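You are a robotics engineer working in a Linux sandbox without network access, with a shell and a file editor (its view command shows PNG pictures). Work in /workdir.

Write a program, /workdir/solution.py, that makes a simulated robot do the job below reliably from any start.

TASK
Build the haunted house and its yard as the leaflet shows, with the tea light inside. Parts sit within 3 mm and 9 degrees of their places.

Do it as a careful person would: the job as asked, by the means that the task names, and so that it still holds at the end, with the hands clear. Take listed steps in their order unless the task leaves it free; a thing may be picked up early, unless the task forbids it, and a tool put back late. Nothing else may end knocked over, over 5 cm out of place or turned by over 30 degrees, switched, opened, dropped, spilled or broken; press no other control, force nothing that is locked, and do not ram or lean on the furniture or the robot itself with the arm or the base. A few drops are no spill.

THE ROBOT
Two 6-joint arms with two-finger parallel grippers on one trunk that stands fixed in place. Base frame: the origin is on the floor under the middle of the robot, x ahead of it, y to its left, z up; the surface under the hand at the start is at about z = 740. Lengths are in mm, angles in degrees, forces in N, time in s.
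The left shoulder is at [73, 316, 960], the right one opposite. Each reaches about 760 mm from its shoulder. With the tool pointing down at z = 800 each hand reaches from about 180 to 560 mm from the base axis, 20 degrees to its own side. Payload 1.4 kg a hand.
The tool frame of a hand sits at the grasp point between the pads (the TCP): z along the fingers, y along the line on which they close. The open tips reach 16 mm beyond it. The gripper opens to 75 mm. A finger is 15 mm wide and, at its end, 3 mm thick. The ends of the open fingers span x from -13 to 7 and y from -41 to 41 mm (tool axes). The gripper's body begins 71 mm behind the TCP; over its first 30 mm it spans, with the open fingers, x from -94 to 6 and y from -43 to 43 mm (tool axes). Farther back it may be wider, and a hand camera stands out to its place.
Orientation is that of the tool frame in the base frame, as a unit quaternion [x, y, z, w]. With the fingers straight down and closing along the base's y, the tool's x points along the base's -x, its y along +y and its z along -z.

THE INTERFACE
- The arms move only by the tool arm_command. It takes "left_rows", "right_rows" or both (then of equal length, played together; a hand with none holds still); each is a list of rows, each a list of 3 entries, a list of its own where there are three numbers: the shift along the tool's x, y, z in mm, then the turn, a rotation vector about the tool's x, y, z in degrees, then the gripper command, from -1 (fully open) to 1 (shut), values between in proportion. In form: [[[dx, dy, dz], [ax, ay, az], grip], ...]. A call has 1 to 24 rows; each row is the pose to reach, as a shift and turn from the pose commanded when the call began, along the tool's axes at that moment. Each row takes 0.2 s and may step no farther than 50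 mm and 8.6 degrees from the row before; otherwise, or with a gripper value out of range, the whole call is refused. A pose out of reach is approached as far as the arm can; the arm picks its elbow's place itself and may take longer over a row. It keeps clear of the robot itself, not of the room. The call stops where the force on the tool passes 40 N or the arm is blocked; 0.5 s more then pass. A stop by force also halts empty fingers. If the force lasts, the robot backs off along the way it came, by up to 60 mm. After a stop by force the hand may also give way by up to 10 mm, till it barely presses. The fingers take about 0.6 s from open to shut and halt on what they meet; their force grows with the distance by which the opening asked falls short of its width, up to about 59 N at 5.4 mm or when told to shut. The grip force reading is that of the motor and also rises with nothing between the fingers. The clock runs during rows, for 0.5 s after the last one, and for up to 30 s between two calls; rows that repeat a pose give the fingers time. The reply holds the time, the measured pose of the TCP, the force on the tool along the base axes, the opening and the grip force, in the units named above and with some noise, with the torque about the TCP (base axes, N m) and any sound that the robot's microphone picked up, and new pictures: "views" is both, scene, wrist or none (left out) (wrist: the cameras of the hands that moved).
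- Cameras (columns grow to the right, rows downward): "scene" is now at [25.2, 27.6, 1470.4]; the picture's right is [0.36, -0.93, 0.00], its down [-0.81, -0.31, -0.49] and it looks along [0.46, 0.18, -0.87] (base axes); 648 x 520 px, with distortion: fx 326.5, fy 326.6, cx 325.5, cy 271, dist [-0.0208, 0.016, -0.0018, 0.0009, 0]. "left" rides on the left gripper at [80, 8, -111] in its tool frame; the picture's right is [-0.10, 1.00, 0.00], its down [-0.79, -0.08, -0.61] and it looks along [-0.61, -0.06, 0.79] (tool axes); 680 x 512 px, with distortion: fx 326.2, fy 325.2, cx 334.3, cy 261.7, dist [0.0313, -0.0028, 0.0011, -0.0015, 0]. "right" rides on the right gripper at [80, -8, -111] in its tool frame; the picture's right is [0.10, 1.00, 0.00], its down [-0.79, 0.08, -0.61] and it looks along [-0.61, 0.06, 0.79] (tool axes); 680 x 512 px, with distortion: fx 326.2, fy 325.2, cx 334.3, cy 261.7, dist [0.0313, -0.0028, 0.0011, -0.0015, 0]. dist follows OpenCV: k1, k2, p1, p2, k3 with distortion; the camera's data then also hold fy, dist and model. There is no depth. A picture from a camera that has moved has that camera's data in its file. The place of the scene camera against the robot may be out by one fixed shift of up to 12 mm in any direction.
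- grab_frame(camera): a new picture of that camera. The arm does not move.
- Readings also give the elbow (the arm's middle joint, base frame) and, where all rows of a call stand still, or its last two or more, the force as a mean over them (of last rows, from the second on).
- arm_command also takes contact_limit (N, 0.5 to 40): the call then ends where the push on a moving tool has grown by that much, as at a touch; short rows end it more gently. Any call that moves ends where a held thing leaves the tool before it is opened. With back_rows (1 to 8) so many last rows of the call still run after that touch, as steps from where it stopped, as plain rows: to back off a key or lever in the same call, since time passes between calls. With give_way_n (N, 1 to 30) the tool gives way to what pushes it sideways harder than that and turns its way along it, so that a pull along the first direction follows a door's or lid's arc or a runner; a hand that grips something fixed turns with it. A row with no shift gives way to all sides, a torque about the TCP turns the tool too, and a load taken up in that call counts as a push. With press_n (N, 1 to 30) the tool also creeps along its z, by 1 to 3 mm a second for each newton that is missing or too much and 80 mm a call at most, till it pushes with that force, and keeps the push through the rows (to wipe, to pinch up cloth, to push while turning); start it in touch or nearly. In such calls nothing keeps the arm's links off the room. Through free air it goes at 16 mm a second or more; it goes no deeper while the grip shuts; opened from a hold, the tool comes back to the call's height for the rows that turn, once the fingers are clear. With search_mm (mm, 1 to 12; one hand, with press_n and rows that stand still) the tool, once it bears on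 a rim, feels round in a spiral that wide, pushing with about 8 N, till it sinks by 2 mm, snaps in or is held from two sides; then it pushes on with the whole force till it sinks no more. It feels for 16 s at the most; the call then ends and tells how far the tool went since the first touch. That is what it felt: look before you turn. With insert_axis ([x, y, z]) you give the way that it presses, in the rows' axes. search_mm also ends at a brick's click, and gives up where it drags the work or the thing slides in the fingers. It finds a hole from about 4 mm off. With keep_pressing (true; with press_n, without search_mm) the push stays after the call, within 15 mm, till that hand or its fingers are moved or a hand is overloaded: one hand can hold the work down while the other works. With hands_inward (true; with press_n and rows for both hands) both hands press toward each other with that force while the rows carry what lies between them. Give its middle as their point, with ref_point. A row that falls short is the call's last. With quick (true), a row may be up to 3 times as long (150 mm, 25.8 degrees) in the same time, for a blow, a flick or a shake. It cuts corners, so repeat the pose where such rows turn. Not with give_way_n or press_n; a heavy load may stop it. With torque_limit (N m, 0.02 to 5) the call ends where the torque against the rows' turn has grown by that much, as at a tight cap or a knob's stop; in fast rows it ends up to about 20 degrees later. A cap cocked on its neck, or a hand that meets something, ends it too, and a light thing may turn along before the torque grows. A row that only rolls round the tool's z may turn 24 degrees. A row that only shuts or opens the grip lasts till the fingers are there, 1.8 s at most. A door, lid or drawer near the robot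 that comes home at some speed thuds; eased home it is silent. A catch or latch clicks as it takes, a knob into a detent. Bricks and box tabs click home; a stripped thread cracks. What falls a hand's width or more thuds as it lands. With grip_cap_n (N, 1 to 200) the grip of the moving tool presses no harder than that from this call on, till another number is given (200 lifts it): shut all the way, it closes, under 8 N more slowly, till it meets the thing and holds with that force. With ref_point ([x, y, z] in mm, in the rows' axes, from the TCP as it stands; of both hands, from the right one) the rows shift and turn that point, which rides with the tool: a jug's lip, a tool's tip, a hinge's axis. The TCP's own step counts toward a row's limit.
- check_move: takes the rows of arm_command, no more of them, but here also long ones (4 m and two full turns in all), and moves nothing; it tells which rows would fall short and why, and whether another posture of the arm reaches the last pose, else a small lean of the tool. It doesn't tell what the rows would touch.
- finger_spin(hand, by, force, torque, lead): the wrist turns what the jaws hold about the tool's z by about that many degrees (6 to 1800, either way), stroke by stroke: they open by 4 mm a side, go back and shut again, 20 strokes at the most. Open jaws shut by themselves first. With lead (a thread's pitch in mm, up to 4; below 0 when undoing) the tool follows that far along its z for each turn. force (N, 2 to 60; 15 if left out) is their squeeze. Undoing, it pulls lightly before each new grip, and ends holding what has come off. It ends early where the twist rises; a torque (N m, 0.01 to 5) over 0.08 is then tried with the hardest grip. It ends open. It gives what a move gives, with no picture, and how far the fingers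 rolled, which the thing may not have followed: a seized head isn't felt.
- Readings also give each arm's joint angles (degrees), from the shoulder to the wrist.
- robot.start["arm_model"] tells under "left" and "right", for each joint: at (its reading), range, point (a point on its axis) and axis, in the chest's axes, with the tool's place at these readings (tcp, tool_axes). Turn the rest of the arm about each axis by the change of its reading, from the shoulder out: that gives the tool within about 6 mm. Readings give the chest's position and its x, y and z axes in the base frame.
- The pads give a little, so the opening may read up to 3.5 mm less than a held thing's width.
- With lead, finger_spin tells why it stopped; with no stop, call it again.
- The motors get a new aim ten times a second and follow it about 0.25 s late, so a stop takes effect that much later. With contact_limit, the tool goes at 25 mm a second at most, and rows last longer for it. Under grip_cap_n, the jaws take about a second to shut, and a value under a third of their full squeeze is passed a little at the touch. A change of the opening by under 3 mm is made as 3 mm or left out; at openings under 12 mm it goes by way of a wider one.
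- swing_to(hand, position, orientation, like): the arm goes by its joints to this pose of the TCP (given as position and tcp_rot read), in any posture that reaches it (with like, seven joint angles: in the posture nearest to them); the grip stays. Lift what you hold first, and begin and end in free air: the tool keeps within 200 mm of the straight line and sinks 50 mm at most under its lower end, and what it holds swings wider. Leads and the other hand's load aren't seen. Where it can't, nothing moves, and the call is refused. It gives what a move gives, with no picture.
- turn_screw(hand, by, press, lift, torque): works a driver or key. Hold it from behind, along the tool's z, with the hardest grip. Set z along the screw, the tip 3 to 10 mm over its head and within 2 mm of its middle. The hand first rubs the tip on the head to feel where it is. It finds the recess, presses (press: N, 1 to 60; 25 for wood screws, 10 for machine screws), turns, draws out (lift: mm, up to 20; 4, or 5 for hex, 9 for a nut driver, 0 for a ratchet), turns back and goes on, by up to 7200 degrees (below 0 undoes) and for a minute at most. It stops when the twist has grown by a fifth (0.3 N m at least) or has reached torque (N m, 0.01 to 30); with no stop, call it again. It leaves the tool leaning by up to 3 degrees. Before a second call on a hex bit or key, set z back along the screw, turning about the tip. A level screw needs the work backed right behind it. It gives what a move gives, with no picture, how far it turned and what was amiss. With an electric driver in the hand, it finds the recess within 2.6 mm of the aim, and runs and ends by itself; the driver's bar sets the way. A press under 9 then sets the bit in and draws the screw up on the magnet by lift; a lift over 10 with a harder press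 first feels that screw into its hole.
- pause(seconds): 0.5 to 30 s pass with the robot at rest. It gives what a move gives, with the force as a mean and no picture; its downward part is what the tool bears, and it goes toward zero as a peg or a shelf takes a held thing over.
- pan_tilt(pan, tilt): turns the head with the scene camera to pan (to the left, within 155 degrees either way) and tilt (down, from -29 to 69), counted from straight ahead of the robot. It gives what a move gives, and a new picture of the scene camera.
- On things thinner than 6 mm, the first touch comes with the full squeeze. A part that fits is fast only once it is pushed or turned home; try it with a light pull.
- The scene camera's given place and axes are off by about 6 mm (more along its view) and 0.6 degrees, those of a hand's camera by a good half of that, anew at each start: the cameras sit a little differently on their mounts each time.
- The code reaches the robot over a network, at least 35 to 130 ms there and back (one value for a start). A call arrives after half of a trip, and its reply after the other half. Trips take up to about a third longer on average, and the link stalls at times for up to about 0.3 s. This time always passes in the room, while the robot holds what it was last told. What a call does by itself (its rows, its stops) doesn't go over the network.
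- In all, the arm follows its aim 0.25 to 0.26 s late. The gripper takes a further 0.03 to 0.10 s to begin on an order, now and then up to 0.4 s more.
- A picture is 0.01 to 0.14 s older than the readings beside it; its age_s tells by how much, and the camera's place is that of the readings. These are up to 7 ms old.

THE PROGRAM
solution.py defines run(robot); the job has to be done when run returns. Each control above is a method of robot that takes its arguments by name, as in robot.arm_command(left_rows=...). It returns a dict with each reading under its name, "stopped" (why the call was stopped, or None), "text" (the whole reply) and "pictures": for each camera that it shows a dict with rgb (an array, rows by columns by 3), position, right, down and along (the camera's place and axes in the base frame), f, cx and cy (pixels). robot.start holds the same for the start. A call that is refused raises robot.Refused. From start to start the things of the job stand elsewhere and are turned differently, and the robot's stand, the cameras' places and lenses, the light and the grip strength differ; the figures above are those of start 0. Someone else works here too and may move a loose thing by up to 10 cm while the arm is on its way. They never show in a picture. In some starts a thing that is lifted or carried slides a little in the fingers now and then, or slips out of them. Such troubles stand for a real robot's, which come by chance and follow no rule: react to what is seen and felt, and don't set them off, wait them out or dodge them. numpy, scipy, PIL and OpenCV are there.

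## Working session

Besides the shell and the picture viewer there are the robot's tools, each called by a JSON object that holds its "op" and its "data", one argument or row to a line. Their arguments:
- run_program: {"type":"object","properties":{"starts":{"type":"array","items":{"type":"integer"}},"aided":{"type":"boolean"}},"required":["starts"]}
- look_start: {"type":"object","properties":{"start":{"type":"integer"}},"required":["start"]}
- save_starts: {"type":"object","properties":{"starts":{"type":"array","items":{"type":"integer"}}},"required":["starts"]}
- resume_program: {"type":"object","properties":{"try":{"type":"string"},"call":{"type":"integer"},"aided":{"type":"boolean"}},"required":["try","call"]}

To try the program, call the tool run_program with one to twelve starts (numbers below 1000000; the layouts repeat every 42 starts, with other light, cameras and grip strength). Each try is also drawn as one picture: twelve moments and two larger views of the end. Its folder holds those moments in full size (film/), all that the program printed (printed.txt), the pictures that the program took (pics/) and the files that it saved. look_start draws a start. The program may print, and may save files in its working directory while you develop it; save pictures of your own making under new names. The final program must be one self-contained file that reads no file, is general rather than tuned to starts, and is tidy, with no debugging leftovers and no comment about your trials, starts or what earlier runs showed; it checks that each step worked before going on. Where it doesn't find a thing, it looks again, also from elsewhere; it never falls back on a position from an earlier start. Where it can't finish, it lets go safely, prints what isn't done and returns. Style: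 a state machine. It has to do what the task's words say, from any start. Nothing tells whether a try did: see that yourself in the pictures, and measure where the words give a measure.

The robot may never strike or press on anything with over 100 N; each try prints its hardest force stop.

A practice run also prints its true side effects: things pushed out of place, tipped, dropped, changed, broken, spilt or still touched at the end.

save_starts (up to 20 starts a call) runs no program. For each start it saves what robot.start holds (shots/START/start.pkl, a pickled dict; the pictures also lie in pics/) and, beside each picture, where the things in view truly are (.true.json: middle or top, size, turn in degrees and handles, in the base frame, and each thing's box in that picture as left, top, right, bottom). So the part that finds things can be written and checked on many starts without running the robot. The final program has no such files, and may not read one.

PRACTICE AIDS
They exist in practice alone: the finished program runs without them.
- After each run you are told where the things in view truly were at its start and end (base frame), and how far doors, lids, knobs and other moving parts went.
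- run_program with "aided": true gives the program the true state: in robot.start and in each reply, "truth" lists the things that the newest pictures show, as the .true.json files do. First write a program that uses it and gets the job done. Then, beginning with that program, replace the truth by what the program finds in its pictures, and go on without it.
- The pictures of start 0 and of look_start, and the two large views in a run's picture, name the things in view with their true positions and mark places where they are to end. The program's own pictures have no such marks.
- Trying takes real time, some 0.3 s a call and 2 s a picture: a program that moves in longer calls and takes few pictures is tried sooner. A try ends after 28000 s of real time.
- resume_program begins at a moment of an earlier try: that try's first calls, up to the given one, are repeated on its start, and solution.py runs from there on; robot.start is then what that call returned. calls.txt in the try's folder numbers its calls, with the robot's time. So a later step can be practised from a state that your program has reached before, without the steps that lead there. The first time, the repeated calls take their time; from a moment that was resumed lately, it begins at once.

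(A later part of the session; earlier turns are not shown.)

```bash
cd /workdir/dev; cat src/10_geometry.py src/20_models.py src/25_bodies.py
```

```text
import copy
import itertools
import math
from collections import Counter
from dataclasses import dataclass, replace
from enum import Enum, auto
from functools import cached_property, lru_cache

import cv2
import numpy as np
from scipy.sparse.csgraph import dijkstra
from scipy.spatial import ConvexHull
from scipy.spatial.transform import Rotation

# --------------------------------------------------------------------------
# Poses (4 x 4 matrices; mm and degrees)
# --------------------------------------------------------------------------


def turn(axis, degrees):
    """Turn about a coordinate axis; an array of angles gives an array of poses."""
    angle = np.radians(degrees)
    i, j = (axis + 1) % 3, (axis + 2) % 3
    T = np.zeros(np.shape(angle) + (4, 4))
    T[..., axis, axis] = T[..., 3, 3] = 1
    T[..., i, i] = T[..., j, j] = np.cos(angle)
    T[..., j, i] = np.sin(angle)
    T[..., i, j] = -T[..., j, i]
    return T


def shift(x=0.0, y=0.0, z=0.0):
    T = np.eye(4)
    T[:3, 3] = x, y, z
    return T


def twist(v):
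    """Pose from a shift and a rotation vector (six numbers, or rows of six)."""
    v = np.asarray(v, float)
    T = np.zeros(v.shape[:-1] + (4, 4))
    if v.ndim == 1:
        T[:3, :3] = cv2.Rodrigues(np.radians(v[3:]))[0]
    else:
        T[:, :3, :3] = Rotation.from_rotvec(v[:, 3:], degrees=True).as_matrix()
    T[..., :3, 3] = v[..., :3]
    T[..., 3, 3] = 1
    return T


def untwist(T):
    vector = Rotation.from_matrix(T[..., :3, :3]).as_rotvec(degrees=True)
    return np.concatenate([T[..., :3, 3], vector], -1)


inv = np.linalg.inv


def apply(T, points):
    """Points (n, 3) moved by a pose, or by each of an array of poses."""
    return np.asarray(points, float) @ np.swapaxes(T[..., :3, :3], -1, -2) + T[..., None, :3, 3]


def norm(v):
    return np.linalg.norm(v, axis=-1)


def unit(v):
    return v / np.maximum(norm(v), 1e-9)[..., None]


def gap(A, B):
    """Distance and angle between two poses."""
    d = untwist(inv(A) @ B)
    return norm(d[..., :3]), norm(d[..., 3:])


def heading(T):
    return math.degrees(math.atan2(T[1, 0], T[0, 0]))


def flat(x, y, z, yaw):
    return shift(x, y, z) @ turn(2, yaw)


# --------------------------------------------------------------------------
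# The robot
# --------------------------------------------------------------------------

SIDE = {"left": 1.0, "right": -1.0}
OTHER = {"left": "right", "right": "left"}
SHOULDER = np.array([60.0, 300.0, 960.0])
SHOULDER_OUT, UPPER_ARM, FOREARM, ELBOW_OUT, WRIST = 20.0, 264.0, 245.0, 60.0, 73.7
HAND = np.array([44.1, 0.0, 166.5])
JOINT_RANGE = np.array([[-148, 173], [-88, 118], [2, 175], [-88, 88], [2, 178], [-118, 118.0]])
FULL_OPENING = 75.0
DOWN = turn(1, 180)


def links(hand, q):
    """Frames of the six joints and of the tool, for one posture or rows of them."""
    s, q = SIDE[hand], np.asarray(q, float)
    steps = (shift(*SHOULDER * (1, s, 1)) @ turn(2, -s * q[..., 0]),
             shift(x=SHOULDER_OUT) @ turn(1, q[..., 1]),
             shift(z=UPPER_ARM) @ turn(1, q[..., 2]),
             shift(-ELBOW_OUT, 0, FOREARM) @ turn(1, q[..., 3]),
             shift(z=WRIST) @ turn(0, s * (90 - q[..., 4])),
             turn(2, -s * q[..., 5]),
             shift(*HAND))
    frames = [steps[0]]
    for step in steps[1:]:
        frames.append(frames[-1] @ step)
    return frames


def forward(hand, q):
    return links(hand, q)[-1]


def backward(hand, T):
    """Joint angles for a tool pose or an array of them; NaN where it is too far."""
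    s = SIDE[hand]
    wrist = T[..., :3, 3] - T[..., :3, 0] * HAND[0] - T[..., :3, 2] * HAND[2] - SHOULDER * (1, s, 1)
    azimuth = np.arctan2(wrist[..., 1], wrist[..., 0])
    cos, sin = np.cos(azimuth), np.sin(azimuth)
    sideways = cos[..., None] * T[..., 1, :3] - sin[..., None] * T[..., 0, :3]
    pitch = np.arctan2(cos * T[..., 0, 2] + sin * T[..., 1, 2], T[..., 2, 2]) % (2 * math.pi)
    lean, roll = np.arcsin(np.clip(-sideways[..., 2], -1, 1)), np.arctan2(sideways[..., 0], sideways[..., 1])
    out = np.hypot(wrist[..., 0], wrist[..., 1]) - SHOULDER_OUT - WRIST * np.sin(pitch)
    up = wrist[..., 2] - WRIST * np.cos(pitch)
    fore = math.hypot(FOREARM, ELBOW_OUT)
    cosine = (out**2 + up**2 - UPPER_ARM**2 - fore**2) / (2 * UPPER_ARM * fore)
    bend = np.arccos(np.where(abs(cosine) <= 1, cosine, np.nan))
    shoulder = np.arctan2(out, up) - np.arctan2(fore * np.sin(bend), UPPER_ARM + fore * cosine)
    elbow = bend + math.atan2(ELBOW_OUT, FOREARM)
    return np.degrees(np.stack([-s * azimuth, shoulder, elbow, pitch - shoulder - elbow, math.pi / 2 - s * lean, -s * roll], -1))


def slack(q):
    """Degrees left to the nearest joint stop, or half the millimetres to a stretched arm; negative out of reach."""
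    room = np.minimum(q - JOINT_RANGE[:, 0], JOINT_RANGE[:, 1] - q).min(-1)
    bend = q[..., 2] - math.degrees(math.atan2(ELBOW_OUT, FOREARM))
    return np.nan_to_num(np.minimum(room, (0.0196 * bend * abs(bend) - 1) / 2), nan=-90.0)


def hand_weight_torques(hand, q):
    """About the four joints that the hand's weight bends."""
    frames = links(hand, q)
    middle = apply(frames[-1], [(-35, 0, -110)])[..., 0, :]
    axes = [frames[j][..., :3, 1] for j in (1, 2, 3)] + [-SIDE[hand] * frames[4][..., :3, 0]]
    return np.stack([(axis * np.cross(middle - frames[j + 1][..., :3, 3], (0, 0, -0.012))).sum(-1)
                     for j, axis in enumerate(axes)], -1)


def camera_mount(hand):
    return shift(80.4, 7.9 * SIDE[hand], -111.3) @ turn(2, 90 + 5.6 * SIDE[hand]) @ turn(0, -37.76)
# --------------------------------------------------------------------------
# The kit: every piece is a few extruded outlines
# --------------------------------------------------------------------------

TABLE_Z, BOARD, THICK, TAB, SLOT = 740.0, 12.0, 4.0, 7.7, 4.6


class Prism:
    """An outline with holes, extruded from `low` to `high` along the z of its frame.

    Cut edges are burnt dark. `face` tells how the faces look: "dark", "light" (lighter than
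    anything seen in their holes), "lit" (lighter than all around), "painted" or "hidden".
    """

    CELL = 0.5

    def __init__(self, outline, low, high, face="painted", holes=(), frame=None, step=2.0, burnt=True):
        self.outline = np.asarray(outline, float)
        self.holes = [np.asarray(h, float)[::-1] for h in holes]
        self.low, self.high, self.face, self.burnt = low, high, face, burnt
        self.frame = np.eye(4) if frame is None else frame
        rims = [self._rim(self.outline, step)] + [self._rim(h, 2.0) for h in self.holes]
        self.points, self.normals, self.lengths = (np.concatenate(x) for x in zip(*rims))
        self.in_hole = np.arange(len(self.points)) >= len(rims[0][0])
        self.box = np.array([np.r_[self.outline.min(0), low], np.r_[self.outline.max(0), high]])
        self.origin = self.box[0, :2] - 30
        size = np.int32((self.box[1, :2] + 30 - self.origin) / self.CELL)
        solid = np.zeros(size[::-1], np.uint8)
        cv2.fillPoly(solid, [np.int32(np.round((self.outline - self.origin) / self.CELL * 16))], 1, shift=4)
        self.field = self.CELL * (cv2.distanceTransform(1 - solid, cv2.DIST_L2, 5)
                                  - cv2.distanceTransform(solid, cv2.DIST_L2, 5) + solid)

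    @staticmethod
    def _rim(corners, step):
        points, normals, lengths = [], [], []
        for a, b in zip(corners, np.roll(corners, -1, 0)):
            length = norm(b - a)
            if length < 1.2:
                continue
            along = (b - a) / length
            count = max(1, round((length - 1.5) / step))
            at = 0.75 + (np.arange(count) + 0.5) * (length - 1.5) / count
            points += list(a + at[:, None] * along)
            normals += [(along[1], -along[0])] * count
            lengths += [length / count] * count
        return np.array(points), np.array(normals), np.array(lengths)

    def distance(self, points):
        """Signed distance of points given in the prism's frame."""
        cells = (points[..., :2] - self.origin) / self.CELL
        kept = np.clip(cells, 0, np.array(self.field.shape[::-1]) - 1.0)
        index = np.int32(kept + 0.5)
        side = self.field[index[..., 1], index[..., 0]] + 0.8 * self.CELL * norm(cells - kept)
        level = np.maximum(self.low - points[..., 2], points[..., 2] - self.high)
        return np.where((side > 0) & (level > 0), np.hypot(side, level), np.maximum(side, level))

    def hides(self, points, eye, margin):
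        """Which of the points lie behind this prism, seen from the eye (all in its frame)."""
        first, last = ray_in_box(points, eye, self.box + [[-margin], [margin]])
        hit = np.flatnonzero(first < last)
        hidden = np.zeros(len(points), bool)
        at = first[hit, None] + (last - first)[hit, None] * np.linspace(0.02, 0.98, 16)
        probes = points[hit, None] + at[..., None] * (eye - points[hit])[:, None]
        hidden[hit] = self.distance(probes).min(1) < margin
        return hidden

    def edges(self, eye):
        """Edges facing the eye: points, tangents, way to the brighter side, whether that is known, length."""
        facing = ((eye[:2] - self.points) * self.normals).sum(1) > 0
        out = np.c_[self.normals, np.zeros(len(facing))]
        along = np.cross((0, 0, 1.0), out)
        found = []
        for level, up in ((self.low, -1.0), (self.high, 1.0)):
            points = np.c_[self.points, np.full(len(facing), level)]
            if (eye[2] - level) * up <= 0:
                keep, bright, known = facing & ~self.in_hole, np.tile((0, 0, up), (len(out), 1)), self.burnt
            elif self.face == "dark":
                keep, bright, known = ~facing, out, True
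            else:
                keep, bright = np.ones_like(facing), -out
                known = (facing & self.burnt) | (self.in_hole & (self.face == "light")) | (self.face == "lit")
            known = np.broadcast_to(known, keep.shape)
            found.append((points[keep], along[keep], bright[keep], known[keep], self.lengths[keep]))
        sides = unit(np.roll(self.outline, -1, 0) - self.outline) @ [[0, -1], [1, 0]]
        before = np.roll(sides, 1, 0)
        sight = eye[:2] - self.outline
        convex = before[:, 0] * sides[:, 1] - before[:, 1] * sides[:, 0] > 0
        grazed = np.flatnonzero(convex & ((sight * sides).sum(1) * (sight * before).sum(1) < 0))
        count = max(3, round((self.high - self.low) / 2))
        for part in (np.arange(count) + 1) / (count + 1):
            n = len(grazed)
            found.append((np.c_[self.outline[grazed], np.full(n, self.low + part * (self.high - self.low))],
                          np.tile((0, 0, 1.0), (n, 1)), np.c_[(sides + before)[grazed], np.zeros(n)],
                          np.full(n, self.burnt), np.full(n, 2.0)))
        return [np.concatenate(x) for x in zip(*found)]


def ray_in_box(points, eye, box):
    """The stretch of each way from a point (0) to the eye (1) that lies in a box."""
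    way = eye - points
    way = np.where(abs(way) < 1e-9, 1e-9, way)
    a, b = (box[0] - points) / way, (box[1] - points) / way
    return np.maximum(np.minimum(a, b).max(-1), 0), np.minimum(np.maximum(a, b).min(-1), 1)


def mirrored(half):
    """A closed outline from its right half, listed from the bottom up."""
    return list(half) + [(-x, z) for x, z in reversed(half) if x > 1e-6]


def arc(x, y, rx, ry, first, last, count):
    return [(x + rx * math.cos(a), y + ry * math.sin(a)) for a in np.radians(np.linspace(first, last, count))]


def circle(x, y, r, count=24):
    return arc(x, y, r, r, 0, 360 - 360 / count, count)


def oblong(x, y, width, depth):
    return [(x + i * width / 2, y + j * depth / 2) for i, j in ((-1, -1), (1, -1), (1, 1), (-1, 1))]


def tab(half):
    return [(half - 1.5, 0), (half, 1.5), (half, TAB)]


def slit(x, mouth, end):
    """A cross-lap slit with a flared mouth, from left to right."""
    flare = mouth + math.copysign(2.3, end - mouth)
    return [(x - 3.6, mouth), (x - 2.3, flare), (x - 2.3, end), (x + 2.3, end), (x + 2.3, flare), (x + 3.6, mouth)]


def plate(outline, face="painted", holes=()):
    """An upright plate: x along it, y across it, z up from its foot."""
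    return [Prism(outline, -THICK / 2, THICK / 2, face, holes, turn(0, 90))]


def gable(half_tab, holes):
    return plate(mirrored(tab(half_tab) + slit(42, TAB, 42.7) + [
        (54, TAB), (54, 77.7), (35.8, 93.9), (39.2, 97.7), (39, 99.8), (29.7, 108.1), (27.6, 108.2),
        (24.2, 104.2), (3.4, 122.7), (2.3, 120.7), (2.3, 110.7)]), holes=holes)


SHAPES = {
    "wall": plate(mirrored(tab(19) + [(54, TAB), (54, 77.7)] + slit(42, 77.7, 42.4)[::-1])),
    "door gable": gable(23, [[(-10.7, 13.5), (10.7, 13.5)] + arc(0, 44.5, 10.7, 10.7, 0, 180, 7)]),
    "window gable": gable(15, [circle(0, 85.7, 9.2, 14)]),
    "ridge": plate([(-63.5, 0)] + slit(-52, 0, 10.8) + slit(32, 0, 10.8) + [(63.5, 0), (63.5, 39)]
                   + slit(52, 39, 27.2)[::-1]
                   + [p for x in (30.8, 16.5, 2.2, -12.1) for p in ((x + 4.3, 39), (x, 44.5), (x - 4.3, 39))]
                   + [(-26, 39), (-26, 56.6), (-23, 56.6), (-23, 63), (-47, 63), (-47, 56.6), (-44, 56.6),
                      (-44, 39), (-63.5, 39)]),
    "bat": plate(mirrored(slit(0, 0, 11.8)[3:] + [
        (8.3, 0), (11, 11.4), (19.4, 9.2), (23.4, 16), (31.8, 15), (36.8, 24.4), (28.2, 36.6), (16.4, 37.8),
        (9.2, 31.4), (7.2, 42), (3, 35.8)]), "dark"),
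    "forked tree": plate(mirrored(tab(10) + [
        (15.5, TAB), (9.4, 20.5), (9.4, 57.5), (24, 77), (32, 83), (34.3, 86.5), (32, 89.5), (25, 87), (25, 109),
        (21, 111), (17.5, 109), (17, 80), (6.5, 65.5), (3.8, 65), (2.3, 62), (2.3, 37.5)]), "dark"),
    "tall tree": plate(mirrored(slit(0, 0, 30.5)[3:] + [
        (16.5, 0), (9.5, 16), (9.5, 68), (20, 79.5), (30, 81), (32, 84.5), (29.5, 87.5), (19, 85.5), (8.6, 76),
        (6.4, 91), (19.3, 106.5), (18, 110.5), (14.7, 110.3), (5.6, 100), (3.6, 122)]), "dark"),
    "fence": plate(mirrored(tab(27.2) + [(36.5, TAB)] + [
        p for x in (32, 19.2, 6.4) for p in ((x + 4.5, 39), (x + 4.5, 40.7), (x, 46.7), (x - 4.5, 40.7), (x - 4.5, 39))])),
    "ghost": plate(mirrored(tab(12) + [(18.5, TAB), (16.2, 35), (25, 42), (26, 45.5), (23, 48.5), (14.7, 45.3)]
                            + arc(0, 51.5, 14.5, 14.5, 0, 90, 6))),
    "pumpkin": plate(mirrored(tab(15.7) + arc(7, 25, 18, 19, -55, 90, 9) + [(3.3, 43.6), (3.3, 52)])),
    "gravestone": plate(mirrored(tab(7.5) + [(13.5, TAB)] + arc(0, 34.2, 13.5, 13.5, 0, 90, 6))),
}

HOUSE = (-35.0, 42.0)
BASE_SLOTS = [(-35, 84, 30.6, SLOT), (-35, 0, 46.6, SLOT), (-77, 42, SLOT, 38.6), (7, 42, SLOT, 38.6),
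              (74, 55, 20.6, SLOT), (48, -18, 15.6, SLOT), (92, -18, 15.6, SLOT), (22, -58, 32, SLOT),
              (70, -96, 55, SLOT), (-70, -96, 55, SLOT), (-85, -52, 24.6, SLOT)]
SHAPES["base"] = [Prism(oblong(0, 0, 228, 220), -BOARD, 0, "light",
                        [oblong(*s) for s in BASE_SLOTS] + [circle(*HOUSE, 20.3)], step=6)]

ROOF_SLOPE, DORMER = 41.63, 16.0
SHAPES["roof board"] = [  # x down the slope from the slots' middle, z up from the underside
    Prism([(-32.1, -52)] + [p for y in np.arange(-45.5, 46, 13) for p in arc(36.9, y, 6.5, 6.5, -90, 60, 6)]
          + [(36.9, 52), (-32.1, 52)], 0, THICK, "dark", [oblong(0, y, 15.6, SLOT) for y in (-42, 42)]),
    Prism(oblong(1, 0, 26, 24), THICK, THICK + DORMER, "hidden"),
    Prism(oblong(1, 0, 23, 21), THICK + DORMER, THICK + DORMER + 0.1, "lit")]
SHAPES["tea light"] = [Prism(circle(0, 0, 19, 32), 0, 18, "lit", burnt=False),
                       Prism(circle(0, 0, 4.5, 10), 18, 37, "hidden")]
SHAPES["rack"] = [Prism(oblong(0, 0, 260, 290), -BOARD, 0, step=6)]


@lru_cache(maxsize=None)
def kind_of(name):
    return next(kind for kind in SHAPES if kind in name)


def skin_of(kind):
    """Points on a piece's edges."""
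    return np.concatenate([apply(prism.frame, np.c_[rim, np.full(len(rim), level)])
                           for prism in SHAPES[kind] for level in (prism.low, prism.high)
                           for rim in (prism.outline, prism.points[~prism.in_hole][::2])])


SKINS = {kind: skin_of(kind) for kind in SHAPES}


# --------------------------------------------------------------------------
# The room that the robot takes up
# --------------------------------------------------------------------------


class Hull:
    """A convex solid, given by its corners."""

    def __init__(self, corners, spacing):
        self.corners = np.array(corners, float)
        hull = ConvexHull(self.corners)
        self.planes = np.unique(hull.equations.round(4), axis=0)
        dense = []
        for a, b, c in self.corners[hull.simplices]:
            n = int(max(norm(b - a), norm(c - a), norm(c - b)) * 3 / spacing) + 1
            dense += [a + (b - a) * i / n + (c - a) * j / n for i in range(n + 1) for j in range(n + 1 - i)]
        dense = np.array(dense)
        skin, far = list(self.corners), norm(dense[:, None] - self.corners).min(1)
        while far.max() > 0.7 * spacing:
            skin.append(dense[far.argmax()])
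            far = np.minimum(far, norm(dense - skin[-1]))
        self.skin = np.array(skin)

    def distance(self, points):
        return (points @ self.planes[:, :3].T + self.planes[:, 3]).max(-1)

    def hides(self, points, eye, margin):
        here = points @ self.planes[:, :3].T + self.planes[:, 3] - margin
        there = self.planes[:, :3] @ eye + self.planes[:, 3] - margin
        cut = here / np.where(here == there, 1e-9, here - there)
        first = np.where(here > 0, np.where(there > 0, 2, cut), 0).max(1)
        return first < np.where((here <= 0) & (there > 0), cut, 1).min(1)


def block(x, y, z):
    return [(i, j, k) for i in x for j in y for k in z]


FINGER_CUTS = [block((-5, 6.5), (0, 2.5), (15.5,)), block((-22, 6.5), (0, 6), (-9,)),
               block((-58, 6.5), (0, 23), (-52,)), block((-94, 6.5), (0, 29), (-71,))]
FINGER = [Hull(a + b, spacing) for a, b, spacing in zip(FINGER_CUTS, FINGER_CUTS[1:], (5, 9, 13))]
HOUSING = [Hull(block((-94, 6), (-46, 46), (-101, -66)), 14),
           Hull([(x, y, z) for x, y in circle(-44, 0, 36, 8) for z in (-175, -101)], 20)]
CAMERA_BOX = block((-15, 15), (-15, 15), (-28, 2))
CAMERA = {hand: [Hull(apply(camera_mount(hand), CAMERA_BOX), 12),
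                 Hull(block((-10,), (-6, 8), (-140, -124)) + list(apply(camera_mount(hand), block((-8, 8), (-8, 8), (-14,)))), 16)]
          for hand in SIDE}


def hand_solids(hand, opening):
    """The hand's solids, each with its frame in the tool's."""
    jaws = [np.diag([1.0, side, 1, 1]) @ shift(y=opening / 2) for side in (1, -1)]
    return [(hull, jaw) for jaw in jaws for hull in FINGER] + [(hull, np.eye(4)) for hull in HOUSING + CAMERA[hand]]


@lru_cache(maxsize=64)
def hand_skin(hand, opening):
    return np.concatenate([apply(frame, hull.skin) for hull, frame in hand_solids(hand, opening)])


ARM_BALLS = ([(1, (0, 0, z), 42) for z in (0, 55, 110, 165, 215)] + [(2, (0, 0, 0), 55), (2, (-55, 0, 15), 55)]
             + [(2, (-60, 0, z), 42) for z in (70, 115, 160, 200)] + [(3, (0, 0, 0), 48), (3, (0, 0, 36), 48), (3, (-58, 0, 70), 44), (4, (0, 0, 0), 42)])
ARM_RADII = np.array([radius for _, _, radius in ARM_BALLS], float)


def arm_balls(frames):
    return np.stack([apply(frames[link], [point])[..., 0, :] for link, point, _ in ARM_BALLS], -2)
```

```bash
cd /workdir/dev; cat src/28_kit.py src/30_belief.py
```

```text
# --------------------------------------------------------------------------
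# The leaflet, and how each piece can be held
# --------------------------------------------------------------------------

TOP, RACK_DEPTH, RECESS_DEPTH = TABLE_Z + BOARD, 8.0, 8.0


@dataclass(eq=False)
class Spot:
    """Somewhere for a piece to sit."""
    board: str
    place: np.ndarray  # in the board's frame
    joint: str = "slot"  # or "lap", "pegs", "recess", "flat"
    stroke: float = TAB  # from where the piece first meets its mates to its place
    mates: tuple = ()


def rack_slots(rack, places):
    return {name: Spot(rack, flat(x, y, -RACK_DEPTH, yaw), "slot", RACK_DEPTH) for name, (x, y, yaw) in places.items()}


STOCK = rack_slots("left rack", {
    "door gable": (-68, 105, 0), "window gable": (68, 105, 0), "forked tree": (-60, 20, 0), "tall tree": (60, 20, 0),
    "left wall": (-68, -55, 0), "right wall": (68, -55, 0), "ridge": (-54.3, -120, 180), "bat": (80, -120, 0),
}) | rack_slots("right rack", {
    "left gravestone": (-105, 30, 0), "ghost": (-35, 30, 0), "right gravestone": (30, 30, 0), "pumpkin": (98, 30, 0),
    "left fence": (-60, 100, 0), "right fence": (60, 100, 0)})

RACKS, WALLS, GABLES = ("left rack", "right rack"), ("left wall", "right wall"), ("window gable", "door gable")
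BOARDS, LYING = ("base",) + RACKS, Spot(None, np.eye(4), "flat", 0)
ROOFS = ("left roof board", "right roof board")
LOOSE = ROOFS + ("tea light",)
ON_SLOPE = turn(1, ROOF_SLOPE) @ shift(x=40.3)
LEAFLET = {  # in the order of its steps
    "tea light": Spot("base", flat(*HOUSE, -RECESS_DEPTH, 0), "recess", RECESS_DEPTH),
    "left wall": Spot("base", flat(-77, 42, -TAB, 90)),
    "right wall": Spot("base", flat(7, 42, -TAB, 90)),
    "window gable": Spot("base", flat(-35, 84, -TAB, 0), "lap", 70, WALLS),
    "door gable": Spot("base", flat(-35, 0, -TAB, 0), "lap", 70, WALLS),
    "ridge": Spot("base", flat(-35, 32, 92.2, -90), "lap", 22.8, GABLES),
    "left roof board": Spot("base", flat(*HOUSE, 118, 180) @ ON_SLOPE, "pegs", 6.5, GABLES),
    "right roof board": Spot("base", flat(*HOUSE, 118, 0) @ ON_SLOPE, "pegs", 6.5, GABLES),
    "bat": Spot("base", flat(-35, -20, 107.6, 0), "lap", 23.6, ("ridge",)),
    "forked tree": Spot("base", flat(74, 55, -TAB, 0)),
    "tall tree": Spot("base", flat(74, 55, 0, 90), "lap", 57.3, ("forked tree",)),
    "pumpkin": Spot("base", flat(22, -58, -TAB, 0)),
    "ghost": Spot("base", flat(-85, -52, -TAB, 0)),
    "left gravestone": Spot("base", flat(48, -18, -TAB, 0)),
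    "right gravestone": Spot("base", flat(92, -18, -TAB, 0)),
    "left fence": Spot("base", flat(-70, -96, -TAB, 0)),
    "right fence": Spot("base", flat(70, -96, -TAB, 0)),
}


def poses_at(spot, name):
    """The poses, in the board's frame, in which a piece sits rightly at a spot."""
    if kind_of(name) == "tea light":
        yaws = range(0, 360, 45)
    else:
        yaws = (0,) if spot is LEAFLET[name] and kind_of(name) in ("ridge", "roof board") else (0, 180)
    return [spot.place @ turn(2, yaw) for yaw in yaws]


def half_foot(name):
    """Half the length of the part of a plate that stands in a slot."""
    outline = SHAPES[kind_of(name)][0].outline
    return outline[outline[:, 1] < 3, 0].max()


FINGERTIP, PAD = 15.5, 5.0  # beyond the tool's point
PAD_PLACES = {  # where the middle of the pads may lie on each plate, the best first
    "wall": [(0, 56)], "door gable": [(0, 95), (0, 75)], "window gable": [(0, 102), (0, 66)],
    "ridge": [(-10, 24), (10, 24)], "bat": [(-14, 26), (14, 26)], "forked tree": [(0, 48), (0, 56), (0, 36)],
    "tall tree": [(0, 88), (0, 98)], "fence": [(0, 29)], "ghost": [(0, 46), (0, 55), (0, 34)],
    "pumpkin": [(0, 30), (0, 35)], "gravestone": [(0, 31), (0, 38)],
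}
EDGE_PLACES = {"gravestone": (27, 27.0), "forked tree": (40, 18.8), "tall tree": (55, 19.0), "ghost": (23, 34.8)}  # height, width


@dataclass
class Grasp:
    pose: np.ndarray  # of the tool, in the piece's frame
    width: float
    cost: float


def face_grasps(pads):
    return [Grasp(shift(x, 0, z) @ turn(1, tilt) @ turn(2, flip) @ DOWN @ shift(z=-PAD), THICK, (tilt / 45)**2 + 0.2 * rank)
            for rank, (x, z) in enumerate(pads) for tilt in range(-70, 71, 10) for flip in (0, 180)]


def edge_grasps(kind, height, width):
    """Grasps of a narrow plate by its two edges, which let the hand lean out of the plate's plane."""
    grasps = [Grasp(flat(0, 0, height, 90) @ turn(1, tilt) @ turn(2, flip) @ DOWN @ shift(z=-PAD), width, 3 + (tilt / 60)**2)
              for tilt in range(-60, 61, 15) for flip in (0, 180)]
    prism = SHAPES[kind][0]
    return [grasp for grasp in grasps
            if prism.distance(apply(inv(prism.frame) @ grasp.pose, hand_skin("left", width + 9))).min() > 2]


def side_grasps(x, y, lowest, sides, tilts):
    """Grasps of an upright block by its sides (closing direction: width), with the fingers above a level."""
    grasps = []
    for (yaw, width), tilt, flip in itertools.product(sides.items(), tilts, (0, 180)):
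        pose = turn(1, tilt) @ turn(2, flip) @ DOWN @ shift(z=3 - FINGERTIP)
        depth = apply(pose, np.concatenate(FINGER_CUTS))[:, 2].min()
        if depth > -7:
            grasps.append(Grasp(flat(x, y, lowest - depth, yaw) @ pose, width, (tilt / 35)**2))
    return grasps


GRASPS = {kind: face_grasps(pads) for kind, pads in PAD_PLACES.items()}
for kind, (height, width) in EDGE_PLACES.items():
    GRASPS[kind] += edge_grasps(kind, height, width)
GRASPS["roof board"] = side_grasps(1, 0, THICK + 1.5, {0: 24, 90: 26}, range(-40, 41, 10))
GRASPS["tea light"] = side_grasps(0, 0, RECESS_DEPTH + 0.5, {0: 38, 30: 38, 60: 38, 90: 38, 120: 38, 150: 38}, (-30, -15, 0, 15, 30))
GRASPS["base"] = (side_grasps(-84.2, 42, -6.5, {90: 59.6}, range(-30, 31, 10))
                  + side_grasps(-35, 85.7, -6.5, {0: 48.6}, range(-30, 31, 10)))


def hooking(name, joint, side):
    """How a piece is led into a tight joint: it leans, so that one edge dips in, and is drawn against the far wall.

    Gives that edge in the piece's frame, the way to draw it along y, the lean and the dip of the leading corner.
    """
    if joint == "pegs":
        return np.array([0, 44.0 * side, 0]), -side, -12.0 * side, 0.0
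    if joint == "recess":
        return np.array([0, 19.0 * side, 0]), side, -9.0 * side, 0.0
    half = half_foot(name) - 1.5
    return np.array([half, 2.0 * side, 0]), side, -16.0 * side, math.degrees(0.8 / half)


def leaning(edge, lean, dip, offset):
    """A piece's pose, relative to its upright pose at the joint's mouth, when it leans about an edge."""
    return shift(*(edge + offset)) @ turn(0, lean) @ turn(1, dip) @ shift(*-edge)
# --------------------------------------------------------------------------
# What is known: one Kalman filter over the arms' errors and the things' poses
# --------------------------------------------------------------------------

ARM_ERRORS = {  # block: spread before anything is seen
    "stand": [2.5, 2.5, 1.5, 0.2, 0.2, 0.3],
    "zero": [0.7, 1.0, 1.0, 2.0, 2.0, 3.0],
    "gain": [0.15, 0.3, 0.2, 0.25, 0.25, 0.15],
    "sag": [0.1, 0.15, 0.4, 0.5],
    "wobble": [0.04, 0.04, 0.05, 0.15, 0.1, 0.12],
    "mount": [2.3, 2.0, 4.5, 0.3, 0.3, 0.3],
}
MIDDLE_POSTURE = np.array([0, 40, 70, 60, 90, 0.0])
BACKLASH = 0.125


@dataclass
class Thing:
    kind: str
    parent: str  # a thing, a hand or None for the room
    nominal: np.ndarray


@dataclass
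class ArmState:
    reading: np.ndarray = None
    joints: np.ndarray = None
    opening: float = FULL_OPENING
    force: np.ndarray = None
    play: float = 0.0  # how far the first joint's link trails its motor


class Belief:
    def __init__(self):
        self.blocks, self.x, self.P = {}, np.zeros(0), np.zeros((0, 0))
        self.things, self.keep_out = {}, []
        self.arms = {hand: ArmState() for hand in SIDE}
        for hand in SIDE:
            for block, spread in ARM_ERRORS.items():
                self.restart((hand, block), spread)
        self.restart(("scene", "mount"), [7, 7, 10, 0.6, 0.6, 0.6])

    def restart(self, key, spread):
        if key not in self.blocks:
            self.blocks[key] = np.arange(len(spread)) + len(self.x)
            self.x, self.P = np.pad(self.x, (0, len(spread))), np.pad(self.P, (0, len(spread)))
        at = self.blocks[key]
        self.x[at] = self.P[at] = self.P[:, at] = 0
        self.P[at, at] = np.square(spread)

    def loosen(self, name, spread, frame=np.eye(4)):
        """Allow for a small move of a thing, along and about the axes of a frame within it."""
        at = self.blocks[name]
        moves = untwist(frame @ twist(0.01 * np.diag(spread)) @ inv(frame)) * 100
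        self.P[np.ix_(at, at)] += moves.T @ moves

    def spread(self, name):
        at = self.blocks[name]
        return np.sqrt(self.P[at, at])

    def put(self, name, parent, pose, spread):
        """Believe a thing to be at a pose in its parent's frame."""
        self.things[name] = Thing(kind_of(name), parent, pose)
        self.restart(name, spread)

    def attach(self, name, parent, spread):
        self.put(name, parent, inv(self.pose(parent)) @ self.pose(name), spread)

    def children(self, parent):
        return [name for name, thing in self.things.items() if thing.parent == parent]

    def read(self, reply):
        for hand, arm in self.arms.items():
            if hand + "_position" not in reply:
                continue
            reading = shift(*reply[hand + "_position"])
            reading[:3, :3] = Rotation.from_quat(reply[hand + "_tcp_rot"]).as_matrix()
            joints = np.delete(np.array(reply[hand + "_joint angles"], float), 2)
            if arm.joints is not None:
                self._follow(hand, joints - arm.joints)
            arm.reading, arm.joints = reading, joints
            arm.opening = reply[hand + "_grip_width"]
            arm.force = np.array(reply[hand + "_contact_force"], float)

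    def _follow(self, hand, moved):
        """A moving arm takes up its backlash and forgets its last small errors."""
        arm = self.arms[hand]
        arm.play = float(np.clip(arm.play - moved[0], -BACKLASH, BACKLASH))
        kept = np.exp(-np.maximum(abs(moved) - 0.1, 0) / 3 - max(norm(moved) - 0.2, 0) / 25)
        at = self.blocks[hand, "wobble"]
        self.x[at] *= kept
        self.P[at] *= kept[:, None]
        self.P[:, at] *= kept
        self.P[at, at] += (1 - kept**2) * np.square(ARM_ERRORS["wobble"])

    def joint_errors(self, hand, q, x, play):
        part = {block: x[..., self.blocks[hand, block]] for block in ARM_ERRORS}
        errors = part["zero"] + part["wobble"] + part["gain"] * np.radians(q - MIDDLE_POSTURE)
        errors[..., 0] += play
        errors[..., 1:5] += part["sag"] * hand_weight_torques(hand, q)
        return errors

    def stand(self, hand, x):
        shoulder = shift(*SHOULDER * (1, SIDE[hand], 1))
        return shoulder @ twist(x[..., self.blocks[hand, "stand"]]) @ inv(shoulder)

    def correction(self, hand, q, x=None, play=0.0):
        """The pose that turns a tool reading at this posture into the tool's true pose."""
        x = self.x if x is None else x
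        return self.stand(hand, x) @ forward(hand, q + self.joint_errors(hand, q, x, play)) @ inv(forward(hand, q))

    def tools(self, hand, postures):
        """Where the tool truly is when the joints read so."""
        return self.stand(hand, self.x) @ forward(hand, postures + self.joint_errors(hand, postures, self.x, 0.0))

    def postures(self, hand, tools):
        """About what the joints read when the tool is truly at these poses."""
        return backward(hand, inv(self.stand(hand, self.x)) @ tools) - self.x[self.blocks[hand, "zero"]]

    def posture(self, hand, tool):
        """Just what they read at one pose."""
        q = self.postures(hand, tool)
        return q + self.x[self.blocks[hand, "zero"]] - self.joint_errors(hand, q, self.x, self.arms[hand].play)

    def pose(self, name, x=None):
        """True pose of a thing or a tool in the room; rows of states give an array of poses."""
        x = self.x if x is None else x
        if name is None:
            return np.eye(4)
        if name in SIDE:
            arm = self.arms[name]
            return self.correction(name, arm.joints, x, arm.play) @ arm.reading
        return self.pose(self.things[name].parent, x) @ self.local(name, x)

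    def local(self, name, x=None):
        return self.things[name].nominal @ twist((self.x if x is None else x)[..., self.blocks[name]])

    def mount(self, hand, x=None):
        return camera_mount(hand) @ twist((self.x if x is None else x)[..., self.blocks[hand, "mount"]])

    def camera(self, picture, x=None):
        x = self.x if x is None else x
        if picture.camera in SIDE:
            return self.pose(picture.camera, x) @ self.mount(picture.camera, x)
        return picture.given @ twist(x[..., self.blocks["scene", "mount"]])

    def predict(self, relation):
        """A pose that depends on the state: its value, Jacobian and covariance."""
        poses = relation(np.vstack([self.x, self.x + 1e-3 * np.eye(len(self.x))]))
        H = untwist(inv(poses[0]) @ poses[1:]).T / 1e-3
        return poses[0], H, H @ self.P @ H.T + np.diag([1e-3] * 3 + [1e-4] * 3)

    def learn(self, relation, H, prior, found, posterior):
        """Take over the pose and covariance that a measurement gave for a relation."""
        gain = self.P @ H.T @ inv(prior)
        for _ in range(3):
            self.x = self.x + gain @ untwist(inv(relation(self.x)) @ found)
        self.P = self.P - gain @ (prior - posterior) @ gain.T
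        self.P = (self.P + self.P.T) / 2
```

```bash
cd /workdir/dev; cat src/35_room.py src/40_vision.py
```

```text
# --------------------------------------------------------------------------
# The room at one moment: what is in the way of a hand or of a camera
# --------------------------------------------------------------------------

FAR = 30.0  # clearances are not told apart beyond this
ROBOT_BOXES = np.array([[(-90, -450, 780), (185, 450, 860)], [(-70, -30, 860), (10, 50, 1600)]], float)
HOME = np.array([-8, -5, 100, 62, 90, -8.0])
PARKED = np.array([-45, -10, 100, 70, 90, 0.0])


def box_distance(points, box):
    beyond = np.maximum(box[0] - points, points - box[1])
    return norm(np.maximum(beyond, 0)) + np.minimum(beyond.max(-1), 0)


class Room:
    def __init__(self, belief):
        self.belief = belief
        self.poses = {name: belief.pose(name) for name in belief.things}
        self.tools = {hand: belief.pose(hand) for hand in SIDE}
        self.postures = {hand: arm.joints for hand, arm in belief.arms.items()}
        self.openings = {hand: arm.opening for hand, arm in belief.arms.items()}
        self.loads = {hand: belief.children(hand) for hand in SIDE}
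        self.keep_out = list(belief.keep_out)

    def suppose(self, hand, tool, opening=None):
        """Imagine a hand, with its load, at another pose."""
        for name in self.loads[hand]:
            self.poses[name] = tool @ inv(self.tools[hand]) @ self.poses[name]
        self.tools[hand], self.postures[hand] = tool, np.nan_to_num(self.belief.postures(hand, tool))
        self.openings[hand] = self.openings[hand] if opening is None else opening
        return self

    def with_poses(self, poses):
        room = copy.copy(self)
        room.poses = self.poses | poses
        return room

    def moved(self, board, pose):
        """The room after a board has moved, with what stands on it."""
        move = pose @ inv(self.poses[board])
        return self.with_poses({name: move @ self.poses[name] for name in [board] + self.belief.children(board)})

    def emptied(self):
        """The room with nothing in the hands."""
        room = copy.copy(self)
        room.loads = {hand: [] for hand in SIDE}
        return room

    def solids(self, skip=()):
        return [(name, prism, pose @ prism.frame) for name, pose in self.poses.items() if name not in skip
                for prism in SHAPES[kind_of(name)]]

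    def distances(self, points, skip=()):
        """Distance of each point (n, 3) to the things and to the table."""
        least = np.minimum(points[:, 2] - TABLE_Z, FAR)
        for _, prism, frame in self.solids(skip):
            corners = apply(frame, block(*prism.box.T))
            low, high = corners.min(0) - FAR, corners.max(0) + FAR
            near = np.flatnonzero(points[:, 2] < high[2])
            near = near[((points[near] > low) & (points[near] < high)).all(1)]
            least[near] = np.minimum(least[near], prism.distance(apply(inv(frame), points[near])))
        return least

    def skin(self, hand, opening):
        """Points on a hand and its load, in the tool's frame."""
        return np.concatenate([hand_skin(hand, round(opening))] + [
            apply(inv(self.tools[hand]) @ self.poses[name], SKINS[kind_of(name)]) for name in self.loads[hand]])

    def balls(self, hand, tools):
        return arm_balls(links(hand, np.nan_to_num(self.belief.postures(hand, tools))))

    def clearance(self, hand, tools, opening=None, skip=(), alone=False, rough=False):
        """Least room round an arm, its hand and its load, for each of an array of tool poses."""
        opening = self.openings[hand] if opening is None else opening
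        skin = self.skin(hand, opening)
        skip = [*skip, *self.loads[hand], *(self.loads[OTHER[hand]] if alone else ())]
        points = apply(tools, skin[::3] if rough else skin)
        least = self.distances(points.reshape(-1, 3), skip).reshape(points.shape[:2]).min(1)
        few = points[:, ::1 if rough else 3]
        balls = self.balls(hand, tools)
        boxes = [(np.eye(4), box) for box in ROBOT_BOXES] + self.keep_out
        for frame, box in boxes:
            least = np.minimum(least, box_distance(apply(inv(frame), few), box).min(1))
        for frame, box in boxes + [(frame, prism.box) for _, prism, frame in self.solids(skip)]:
            least = np.minimum(least, (box_distance(apply(inv(frame), balls[:, 2:]), box) - ARM_RADII[2:]).min(1))
        own = norm(few[:, :, None] - balls[:, None, :10]) - ARM_RADII[:10] + 10
        least = np.minimum(least, own.min((1, 2)))
        return least if alone else np.minimum(least, self._from_other_arm(hand, few, balls))

    def from_other_arm(self, hand, tools):
        return self._from_other_arm(hand, apply(tools, self.skin(hand, self.openings[hand])[::3]), self.balls(hand, tools))

    def _from_other_arm(self, hand, points, balls):
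        other = OTHER[hand]
        theirs = arm_balls(links(other, self.postures[other]))
        apart = norm(balls[:, :, None] - theirs) - ARM_RADII[:, None] - ARM_RADII
        least = np.minimum(apart.min((1, 2)), (norm(points[:, :, None] - theirs) - ARM_RADII).min((1, 2)))
        for hull, frame in hand_solids(other, self.openings[other]):
            back = inv(self.tools[other] @ frame)
            least = np.minimum(least, hull.distance(apply(back, points)).min(1))
            least = np.minimum(least, (hull.distance(apply(back, balls)) - ARM_RADII).min(1))
        return least - 10

    def hidden(self, points, eye, camera, skip=(), snug=()):
        """Which points an eye does not see. Things in `snug` may touch the points."""
        hidden = np.zeros(len(points), bool)
        for name, prism, frame in self.solids(skip):
            back = inv(frame)
            hidden |= prism.hides(apply(back, points), apply(back, [eye])[0], -0.35 if name in snug else 1.0)
        for box in ROBOT_BOXES[:1]:
            hidden |= np.less(*ray_in_box(points, eye, box))
        for hand in SIDE:
            for hull, frame in hand_solids(hand, self.openings[hand])[:-2 if hand == camera else None]:
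                back = inv(self.tools[hand] @ frame)
                hidden |= hull.hides(apply(back, points), apply(back, [eye])[0], 1.0 if hand == camera else 2.5)
            balls = arm_balls(links(hand, self.postures[hand])) - eye
            ways = points - eye
            along = np.clip(ways @ balls.T / (ways**2).sum(1)[:, None], 0, 1)
            hidden |= (norm(along[..., None] * ways[:, None] - balls) < ARM_RADII).any(1)
        return hidden

    def edges_seen(self, name, view, camera, lens):
        """The edges of a thing that a camera at the pose `view` shows."""
        pose = self.poses[name]
        edges = facing_edges(SHAPES[kind_of(name)], (inv(pose) @ view)[:3, 3])
        points = apply(inv(view) @ pose, edges.points)
        edges = edges[lens.shows(lens.project(points)) & (points[:, 2] > 30)]
        snug = [self.belief.things[name].parent]
        return edges[~self.hidden(apply(pose, edges.points), view[:3, 3], camera, [name], snug)]

    def route(self, hand, goal, rng, margin=14.0):
        """Postures that lead to the goal with room to spare, or None."""
        ends = np.array([self.postures[hand], goal])
        tools = self.belief.tools(hand, ends)
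        at_ends = self.clearance(hand, tools)

        def free(a, b):
            count = int(way_length(hand, a, b) / 14) + 2
            way = self.belief.tools(hand, a + np.linspace(0, 1, count)[:, None] * (b - a))
            need = np.minimum(margin, np.min([at_ends[i] - 2 + 0.15 * gap(tools[i], way)[0] for i in (0, 1)], 0))
            return all((self.clearance(hand, way[k::3]) >= need[k::3]).all() for k in range(min(3, count)))

        nodes = [*ends, HOME]
        for q, tool in zip(ends, tools):
            nodes += [q - (0, lift, 0, 0, 0, 0) for lift in (7, 18, 35)]
            nodes += [self.belief.postures(hand, T) for T in (shift(z=40) @ tool, shift(z=100) @ tool, tool @ shift(z=-50))]
        known = {}
        for _ in range(4):
            nodes = nodes[:2] + [q for q in nodes[2:] if slack(q) > 0.5]
            way = lazy_search(np.array(nodes), free, known)
            if way is not None:
                return [nodes[i] for i in way[1:]]
            more = ends[rng.integers(0, 2, 40)] + rng.normal(0, 18, (40, 6)) - (0, 15, 0, 0, 0, 0)
            more = more[slack(more) > 2]
            nodes += list(more[self.clearance(hand, self.belief.tools(hand, more)) > margin][:8])
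        return None


def way_length(hand, a, b):
    """About how far the hand's farthest point goes between two postures."""
    distances, angles = gap(*(lambda way: (way[:-1], way[1:]))(forward(hand, a + np.linspace(0, 1, 5)[:, None] * (b - a))))
    return distances.sum() + 1.5 * angles.sum()


def lazy_search(nodes, free, known, most=40):
    """Shortest way from node 0 to node 1; only the links that it would use are checked."""
    lengths = norm((nodes[:, None] - nodes) * (1, 1, 1, 0.6, 0.6, 0.4)) + 5
    for _ in range(most):
        for (i, j), is_free in known.items():
            lengths[i, j] = lengths[j, i] = lengths[i, j] if is_free else np.inf
        costs, before = dijkstra(lengths, indices=0, return_predecessors=True)
        if np.isinf(costs[1]):
            return None
        way = [1]
        while way[0] != 0:
            way.insert(0, before[way[0]])
        for link in (tuple(sorted(pair)) for pair in zip(way, way[1:])):
            if link not in known:
                known[link] = free(nodes[link[0]], nodes[link[1]])
            if not known[link]:
                break
        else:
            return way
    return None
# --------------------------------------------------------------------------
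# Seeing: the models' edges are fitted to the edges in a picture
# --------------------------------------------------------------------------


class Lens:
    def __init__(self, data):
        self.focal = np.array([data["f"], data.get("fy", data["f"])], float)
        self.centre = np.array([data["cx"], data["cy"]], float)
        self.dist = np.array(data.get("dist", np.zeros(5)), float)
        self.size = np.array(data["rgb"].shape[1::-1])

    def project(self, points):
        """Pixels of points given in the camera's frame."""
        depth = np.maximum(points[..., 2], 1.0)
        x, y = np.clip(points[..., 0] / depth, -2, 2), np.clip(points[..., 1] / depth, -2, 2)
        k1, k2, p1, p2, k3 = self.dist
        r = x * x + y * y
        radial = 1 + r * (k1 + r * (k2 + r * k3))
        return self.centre + self.focal * np.stack([x * radial + 2 * p1 * x * y + p2 * (r + 2 * x * x),
                                                    y * radial + p1 * (r + 2 * y * y) + 2 * p2 * x * y], -1)

    def shows(self, pixels, border=5):
        return ((pixels > border) & (pixels < self.size - 1 - border)).all(-1)


class Picture(Lens):
    def __init__(self, camera, data):
        super().__init__(data)
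        self.camera = camera
        u, _, v = np.linalg.svd(np.array([data["right"], data["down"], data["along"]], float).T)
        self.given = shift(*data["position"])
        self.given[:3, :3] = u @ v
        self.rgb = cv2.GaussianBlur(np.asarray(data["rgb"], np.float32), (0, 0), 0.7)
        self.light = (self.rgb.mean(2) + self.rgb.max(2)) / 2
        self._maps = {}

    def sample(self, image, pixels):
        pixels = pixels.astype(np.float32)
        return cv2.remap(image, pixels[..., 0], pixels[..., 1], cv2.INTER_CUBIC, borderMode=cv2.BORDER_REPLICATE)

    def edge_maps(self, blur):
        """Nearness to an edge: eight maps by the way it brightens, eight for colour edges of either way."""
        if not self._maps:
            level = cv2.GaussianBlur(self.light, (0, 0), 2) + 40
            dx, dy = (cv2.Sobel(np.dstack([self.light, self.rgb]), -1, *d, scale=1 / 8) / level[..., None]
                      for d in ((1, 0), (0, 1)))
            maps = []
            for angle in np.radians(np.arange(0, 180, 45)):
                across = dx * math.cos(angle) + dy * math.sin(angle)
                clean = abs(across) - 0.8 * abs(dy * math.cos(angle) - dx * math.sin(angle))
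                maps.append((clean[..., 0] * (across[..., 0] > 0), clean[..., 0] * (across[..., 0] < 0),
                             clean[..., 1:].max(2)))
            order = [m[k] for k in (0, 1, 2) for m in maps]
            self._maps[0] = [np.uint8(np.clip(m / 0.06 - 0.2, 0, 1) * 255) for m in order]
        if blur not in self._maps:
            disc = cv2.getStructuringElement(cv2.MORPH_ELLIPSE, (2 * (blur // 2) + 1,) * 2)
            near = [cv2.GaussianBlur(cv2.dilate(m, disc), (0, 0), blur / 2) for m in self._maps[0]]
            near = [cv2.addWeighted(m, 0.5, cv2.blur(m, (6 * blur + 15,) * 2), -0.3, 80) for m in near]
            self._maps[blur] = np.array(near + near[8:])
        return self._maps[blur]


@dataclass
class Edges:
    """Sample points on a model's edges, in the model's frame."""
    points: np.ndarray
    tangents: np.ndarray
    bright: np.ndarray
    known: np.ndarray
    lengths: np.ndarray

    def __getitem__(self, keep):
        return Edges(*(values[keep] for values in vars(self).values()))

    def __len__(self):
        return len(self.points)

    @staticmethod
    def join(several):
        return Edges(*(np.concatenate(x) for x in zip(*(vars(e).values() for e in several))))

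    def moved(self, T):
        R = T[:3, :3].T
        return Edges(apply(T, self.points), self.tangents @ R, self.bright @ R, self.known, self.lengths)

    def in_picture(self, lens, T):
        """Pixels, unit normals toward the brighter side, and weights by length in the picture."""
        pixels = lens.project(apply(T, self.points))
        along = (lens.project(apply(T, self.points + 0.1 * self.tangents)) - pixels) * 10
        normals = unit(along @ [[0, 1], [-1, 0]])
        side = ((lens.project(apply(T, self.points + 0.1 * self.bright)) - pixels) * normals).sum(-1)
        return pixels, normals * np.where(side < 0, -1, 1)[..., None], np.minimum(norm(along) * self.lengths / 3, 1.5)


def facing_edges(shape, eye):
    """A shape's edges that the shape itself does not hide from an eye in its frame."""
    edges = Edges.join([Edges(*prism.edges(apply(inv(prism.frame), [eye])[0])).moved(prism.frame)
                        for prism in shape if prism.face != "hidden"])
    for prism in shape:
        back = inv(prism.frame)
        edges = edges[~prism.hides(apply(back, edges.points), apply(back, [eye])[0], -0.35)]
    return edges


def finger_edges(opening):
    """The outlines of the two fingertips as the hand's own camera sees them, in the tool's frame."""
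    rows = []
    for side in (1, -1):
        for a, b, bright in (((6.5, 2.3, 13), (6.5, 5.6, -9), (0, 1, 0)), ((-5.4, 0, 12.8), (-30, 0, -20.4), (0, -1, 0)),
                             ((6.5, 0.5, 14.5), (6.5, 1.7, 14.5), (0, 0, 1))):
            a, b = (np.multiply(np.add(p, (0, opening / 2, 0)), (1, side, 1)) for p in (a, b))
            for part in np.linspace(0, 1, max(4, int(norm(b - a) / 2))):
                rows.append((a + part * (b - a), unit(b - a), np.multiply(bright, (1.0, side, 1)), True, 2.0))
    return Edges(*(np.array(x) for x in zip(*rows)))


def edge_scores(picture, edges, poses, blur, most=160):
    """How well the edges lie on the picture's, for each of an array of poses (model in camera)."""
    edges = edges[np.unique(np.linspace(0, len(edges) - 1, most).astype(int))]
    maps, scores = picture.edge_maps(blur), []
    for some in np.array_split(poses, 1 + len(poses) // 500):
        alike = some if np.ptp(some[:, :3, :3], axis=0).max() > 0.4 else some[:1]
        _, normals, weights = edges.in_picture(picture, alike)
        bins = np.int32(np.round(np.arctan2(normals[..., 1], normals[..., 0]) / (math.pi / 4))) % 8 + 8 * ~edges.known
        pixels = picture.project(apply(some, edges.points))
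        index = np.int32(np.clip(pixels, 0, picture.size - 1) + 0.49)
        found = (maps[bins, index[..., 1], index[..., 0]] - 80.0) / 127 * picture.shows(pixels, 1)
        scores.append((found * weights).sum(1) / weights.sum(1))
    return np.concatenate(scores)


def pixel_jacobian(picture, edges, T):
    """Pixels per unit of a twist of the model, shaped (point, 2, 6)."""
    moved = picture.project(apply(T @ twist(np.vstack([np.zeros(6), 0.01 * np.eye(6)])), edges.points))
    return np.moveaxis(moved[1:] - moved[0], 0, -1) / 0.01


def coarse_fit(picture, edges, T, prior, rng):
    """The twist, within the prior's spread, that brings the edges near the picture's."""
    J = pixel_jacobian(picture, edges, T)
    doubt = math.sqrt(np.einsum("nia,ab,nib->n", J, prior, J).mean())
    best, spread, unlikely = np.zeros(6), 1.7 * prior, inv(prior)
    for blur in (b for b in (8, 4, 2, 2) if doubt > 0.55 * b):
        tries = rng.multivariate_normal(best, spread, int(np.clip(25 * doubt**2, 500, 5000)), method="eigh")
        tries[0] = best
        scores = edge_scores(picture, edges, T @ twist(tries), blur)
        scores -= 0.003 * np.einsum("na,ab,nb->n", tries, unlikely, tries)
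        best = tries[np.argmax(scores)]
        spread = inv(unlikely + np.einsum("nia,nib->ab", J, J) / len(edges) / (0.45 * blur)**2)
        doubt = min(doubt, 2.0 * blur)
    return best


@dataclass
class Fit:
    pose: np.ndarray  # model in camera
    covariance: np.ndarray
    share: float  # of the expected edges that were found
    amount: float  # of edge that was found
    surprise: float  # squared distance from what was expected, in standard deviations
    found: bool = False
    lesson: tuple = ()  # what the belief needs to learn from it

    def __bool__(self):
        return bool(self.found)


def edge_offsets(picture, edges, pixels, normals, reach):
    """For each sample the places of the two clearest edges along its normal, and their clearness."""
    steps = np.arange(-reach - 1, reach + 1.01, 0.5)
    probes = pixels[:, None] + steps[:, None] * normals[:, None]
    light, colour = picture.sample(picture.light, probes), picture.sample(picture.rgb, probes)
    slope = np.where(edges.known[:, None], light[:, 2:] - light[:, :-2], norm(colour[:, 2:] - colour[:, :-2]) / 1.5)
    clear = slope / (light.mean(1, keepdims=True) + 40)
    before, here, after = slope[:, :-2], slope[:, 1:-1], slope[:, 2:]
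    peaks = np.where((here >= before) & (here > after), clear[:, 1:-1], 0)
    places = steps[2:-2] + 0.25 * (before - after) / np.minimum(before - 2 * here + after, -1e-6)
    order = np.argsort(-peaks, 1)[:, :2]
    peaks = np.take_along_axis(peaks, order, 1)
    peaks[:, 1] *= peaks[:, 1] > 0.35 * peaks[:, 0]
    return np.take_along_axis(places, order, 1), np.clip(peaks / 0.04 - 0.7, 0, 1) * picture.shows(pixels, 3)[:, None]


def fine_fit(picture, edges, T, prior, start):
    """Robust least squares of the edge distances, from the twist `start` on."""
    d, unlikely = start.copy(), inv(prior)
    for reach, width in ((4, 1.5), (3, 0.8), (2.5, 0.6)):
        pixels, normals, weights = edges.in_picture(picture, T @ twist(d))
        J = np.einsum("ni,nia->na", normals, pixel_jacobian(picture, edges, T @ twist(d)))
        places, clear = edge_offsets(picture, edges, pixels, normals, reach)
        step = np.zeros(6)
        for _ in range(6):
            misses = places - (J @ step)[:, None]
            belief = clear / (1 + (misses / width)**2)**1.5
            pick = np.arange(len(edges)), belief.argmax(1)
            w = weights * belief[pick] / (0.35 + weights.sum() / 300)
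            information = (J.T * w) @ J
            step = np.linalg.solve(information + unlikely, (J.T * w) @ places[pick] - unlikely @ d)
        d = untwist(twist(d) @ twist(step))
    amount = (weights * clear[pick] * (abs(misses[pick]) < 1.2)).sum()
    return Fit(T @ twist(d), inv(information + unlikely), amount / weights.sum(), amount, d @ unlikely @ d)
```

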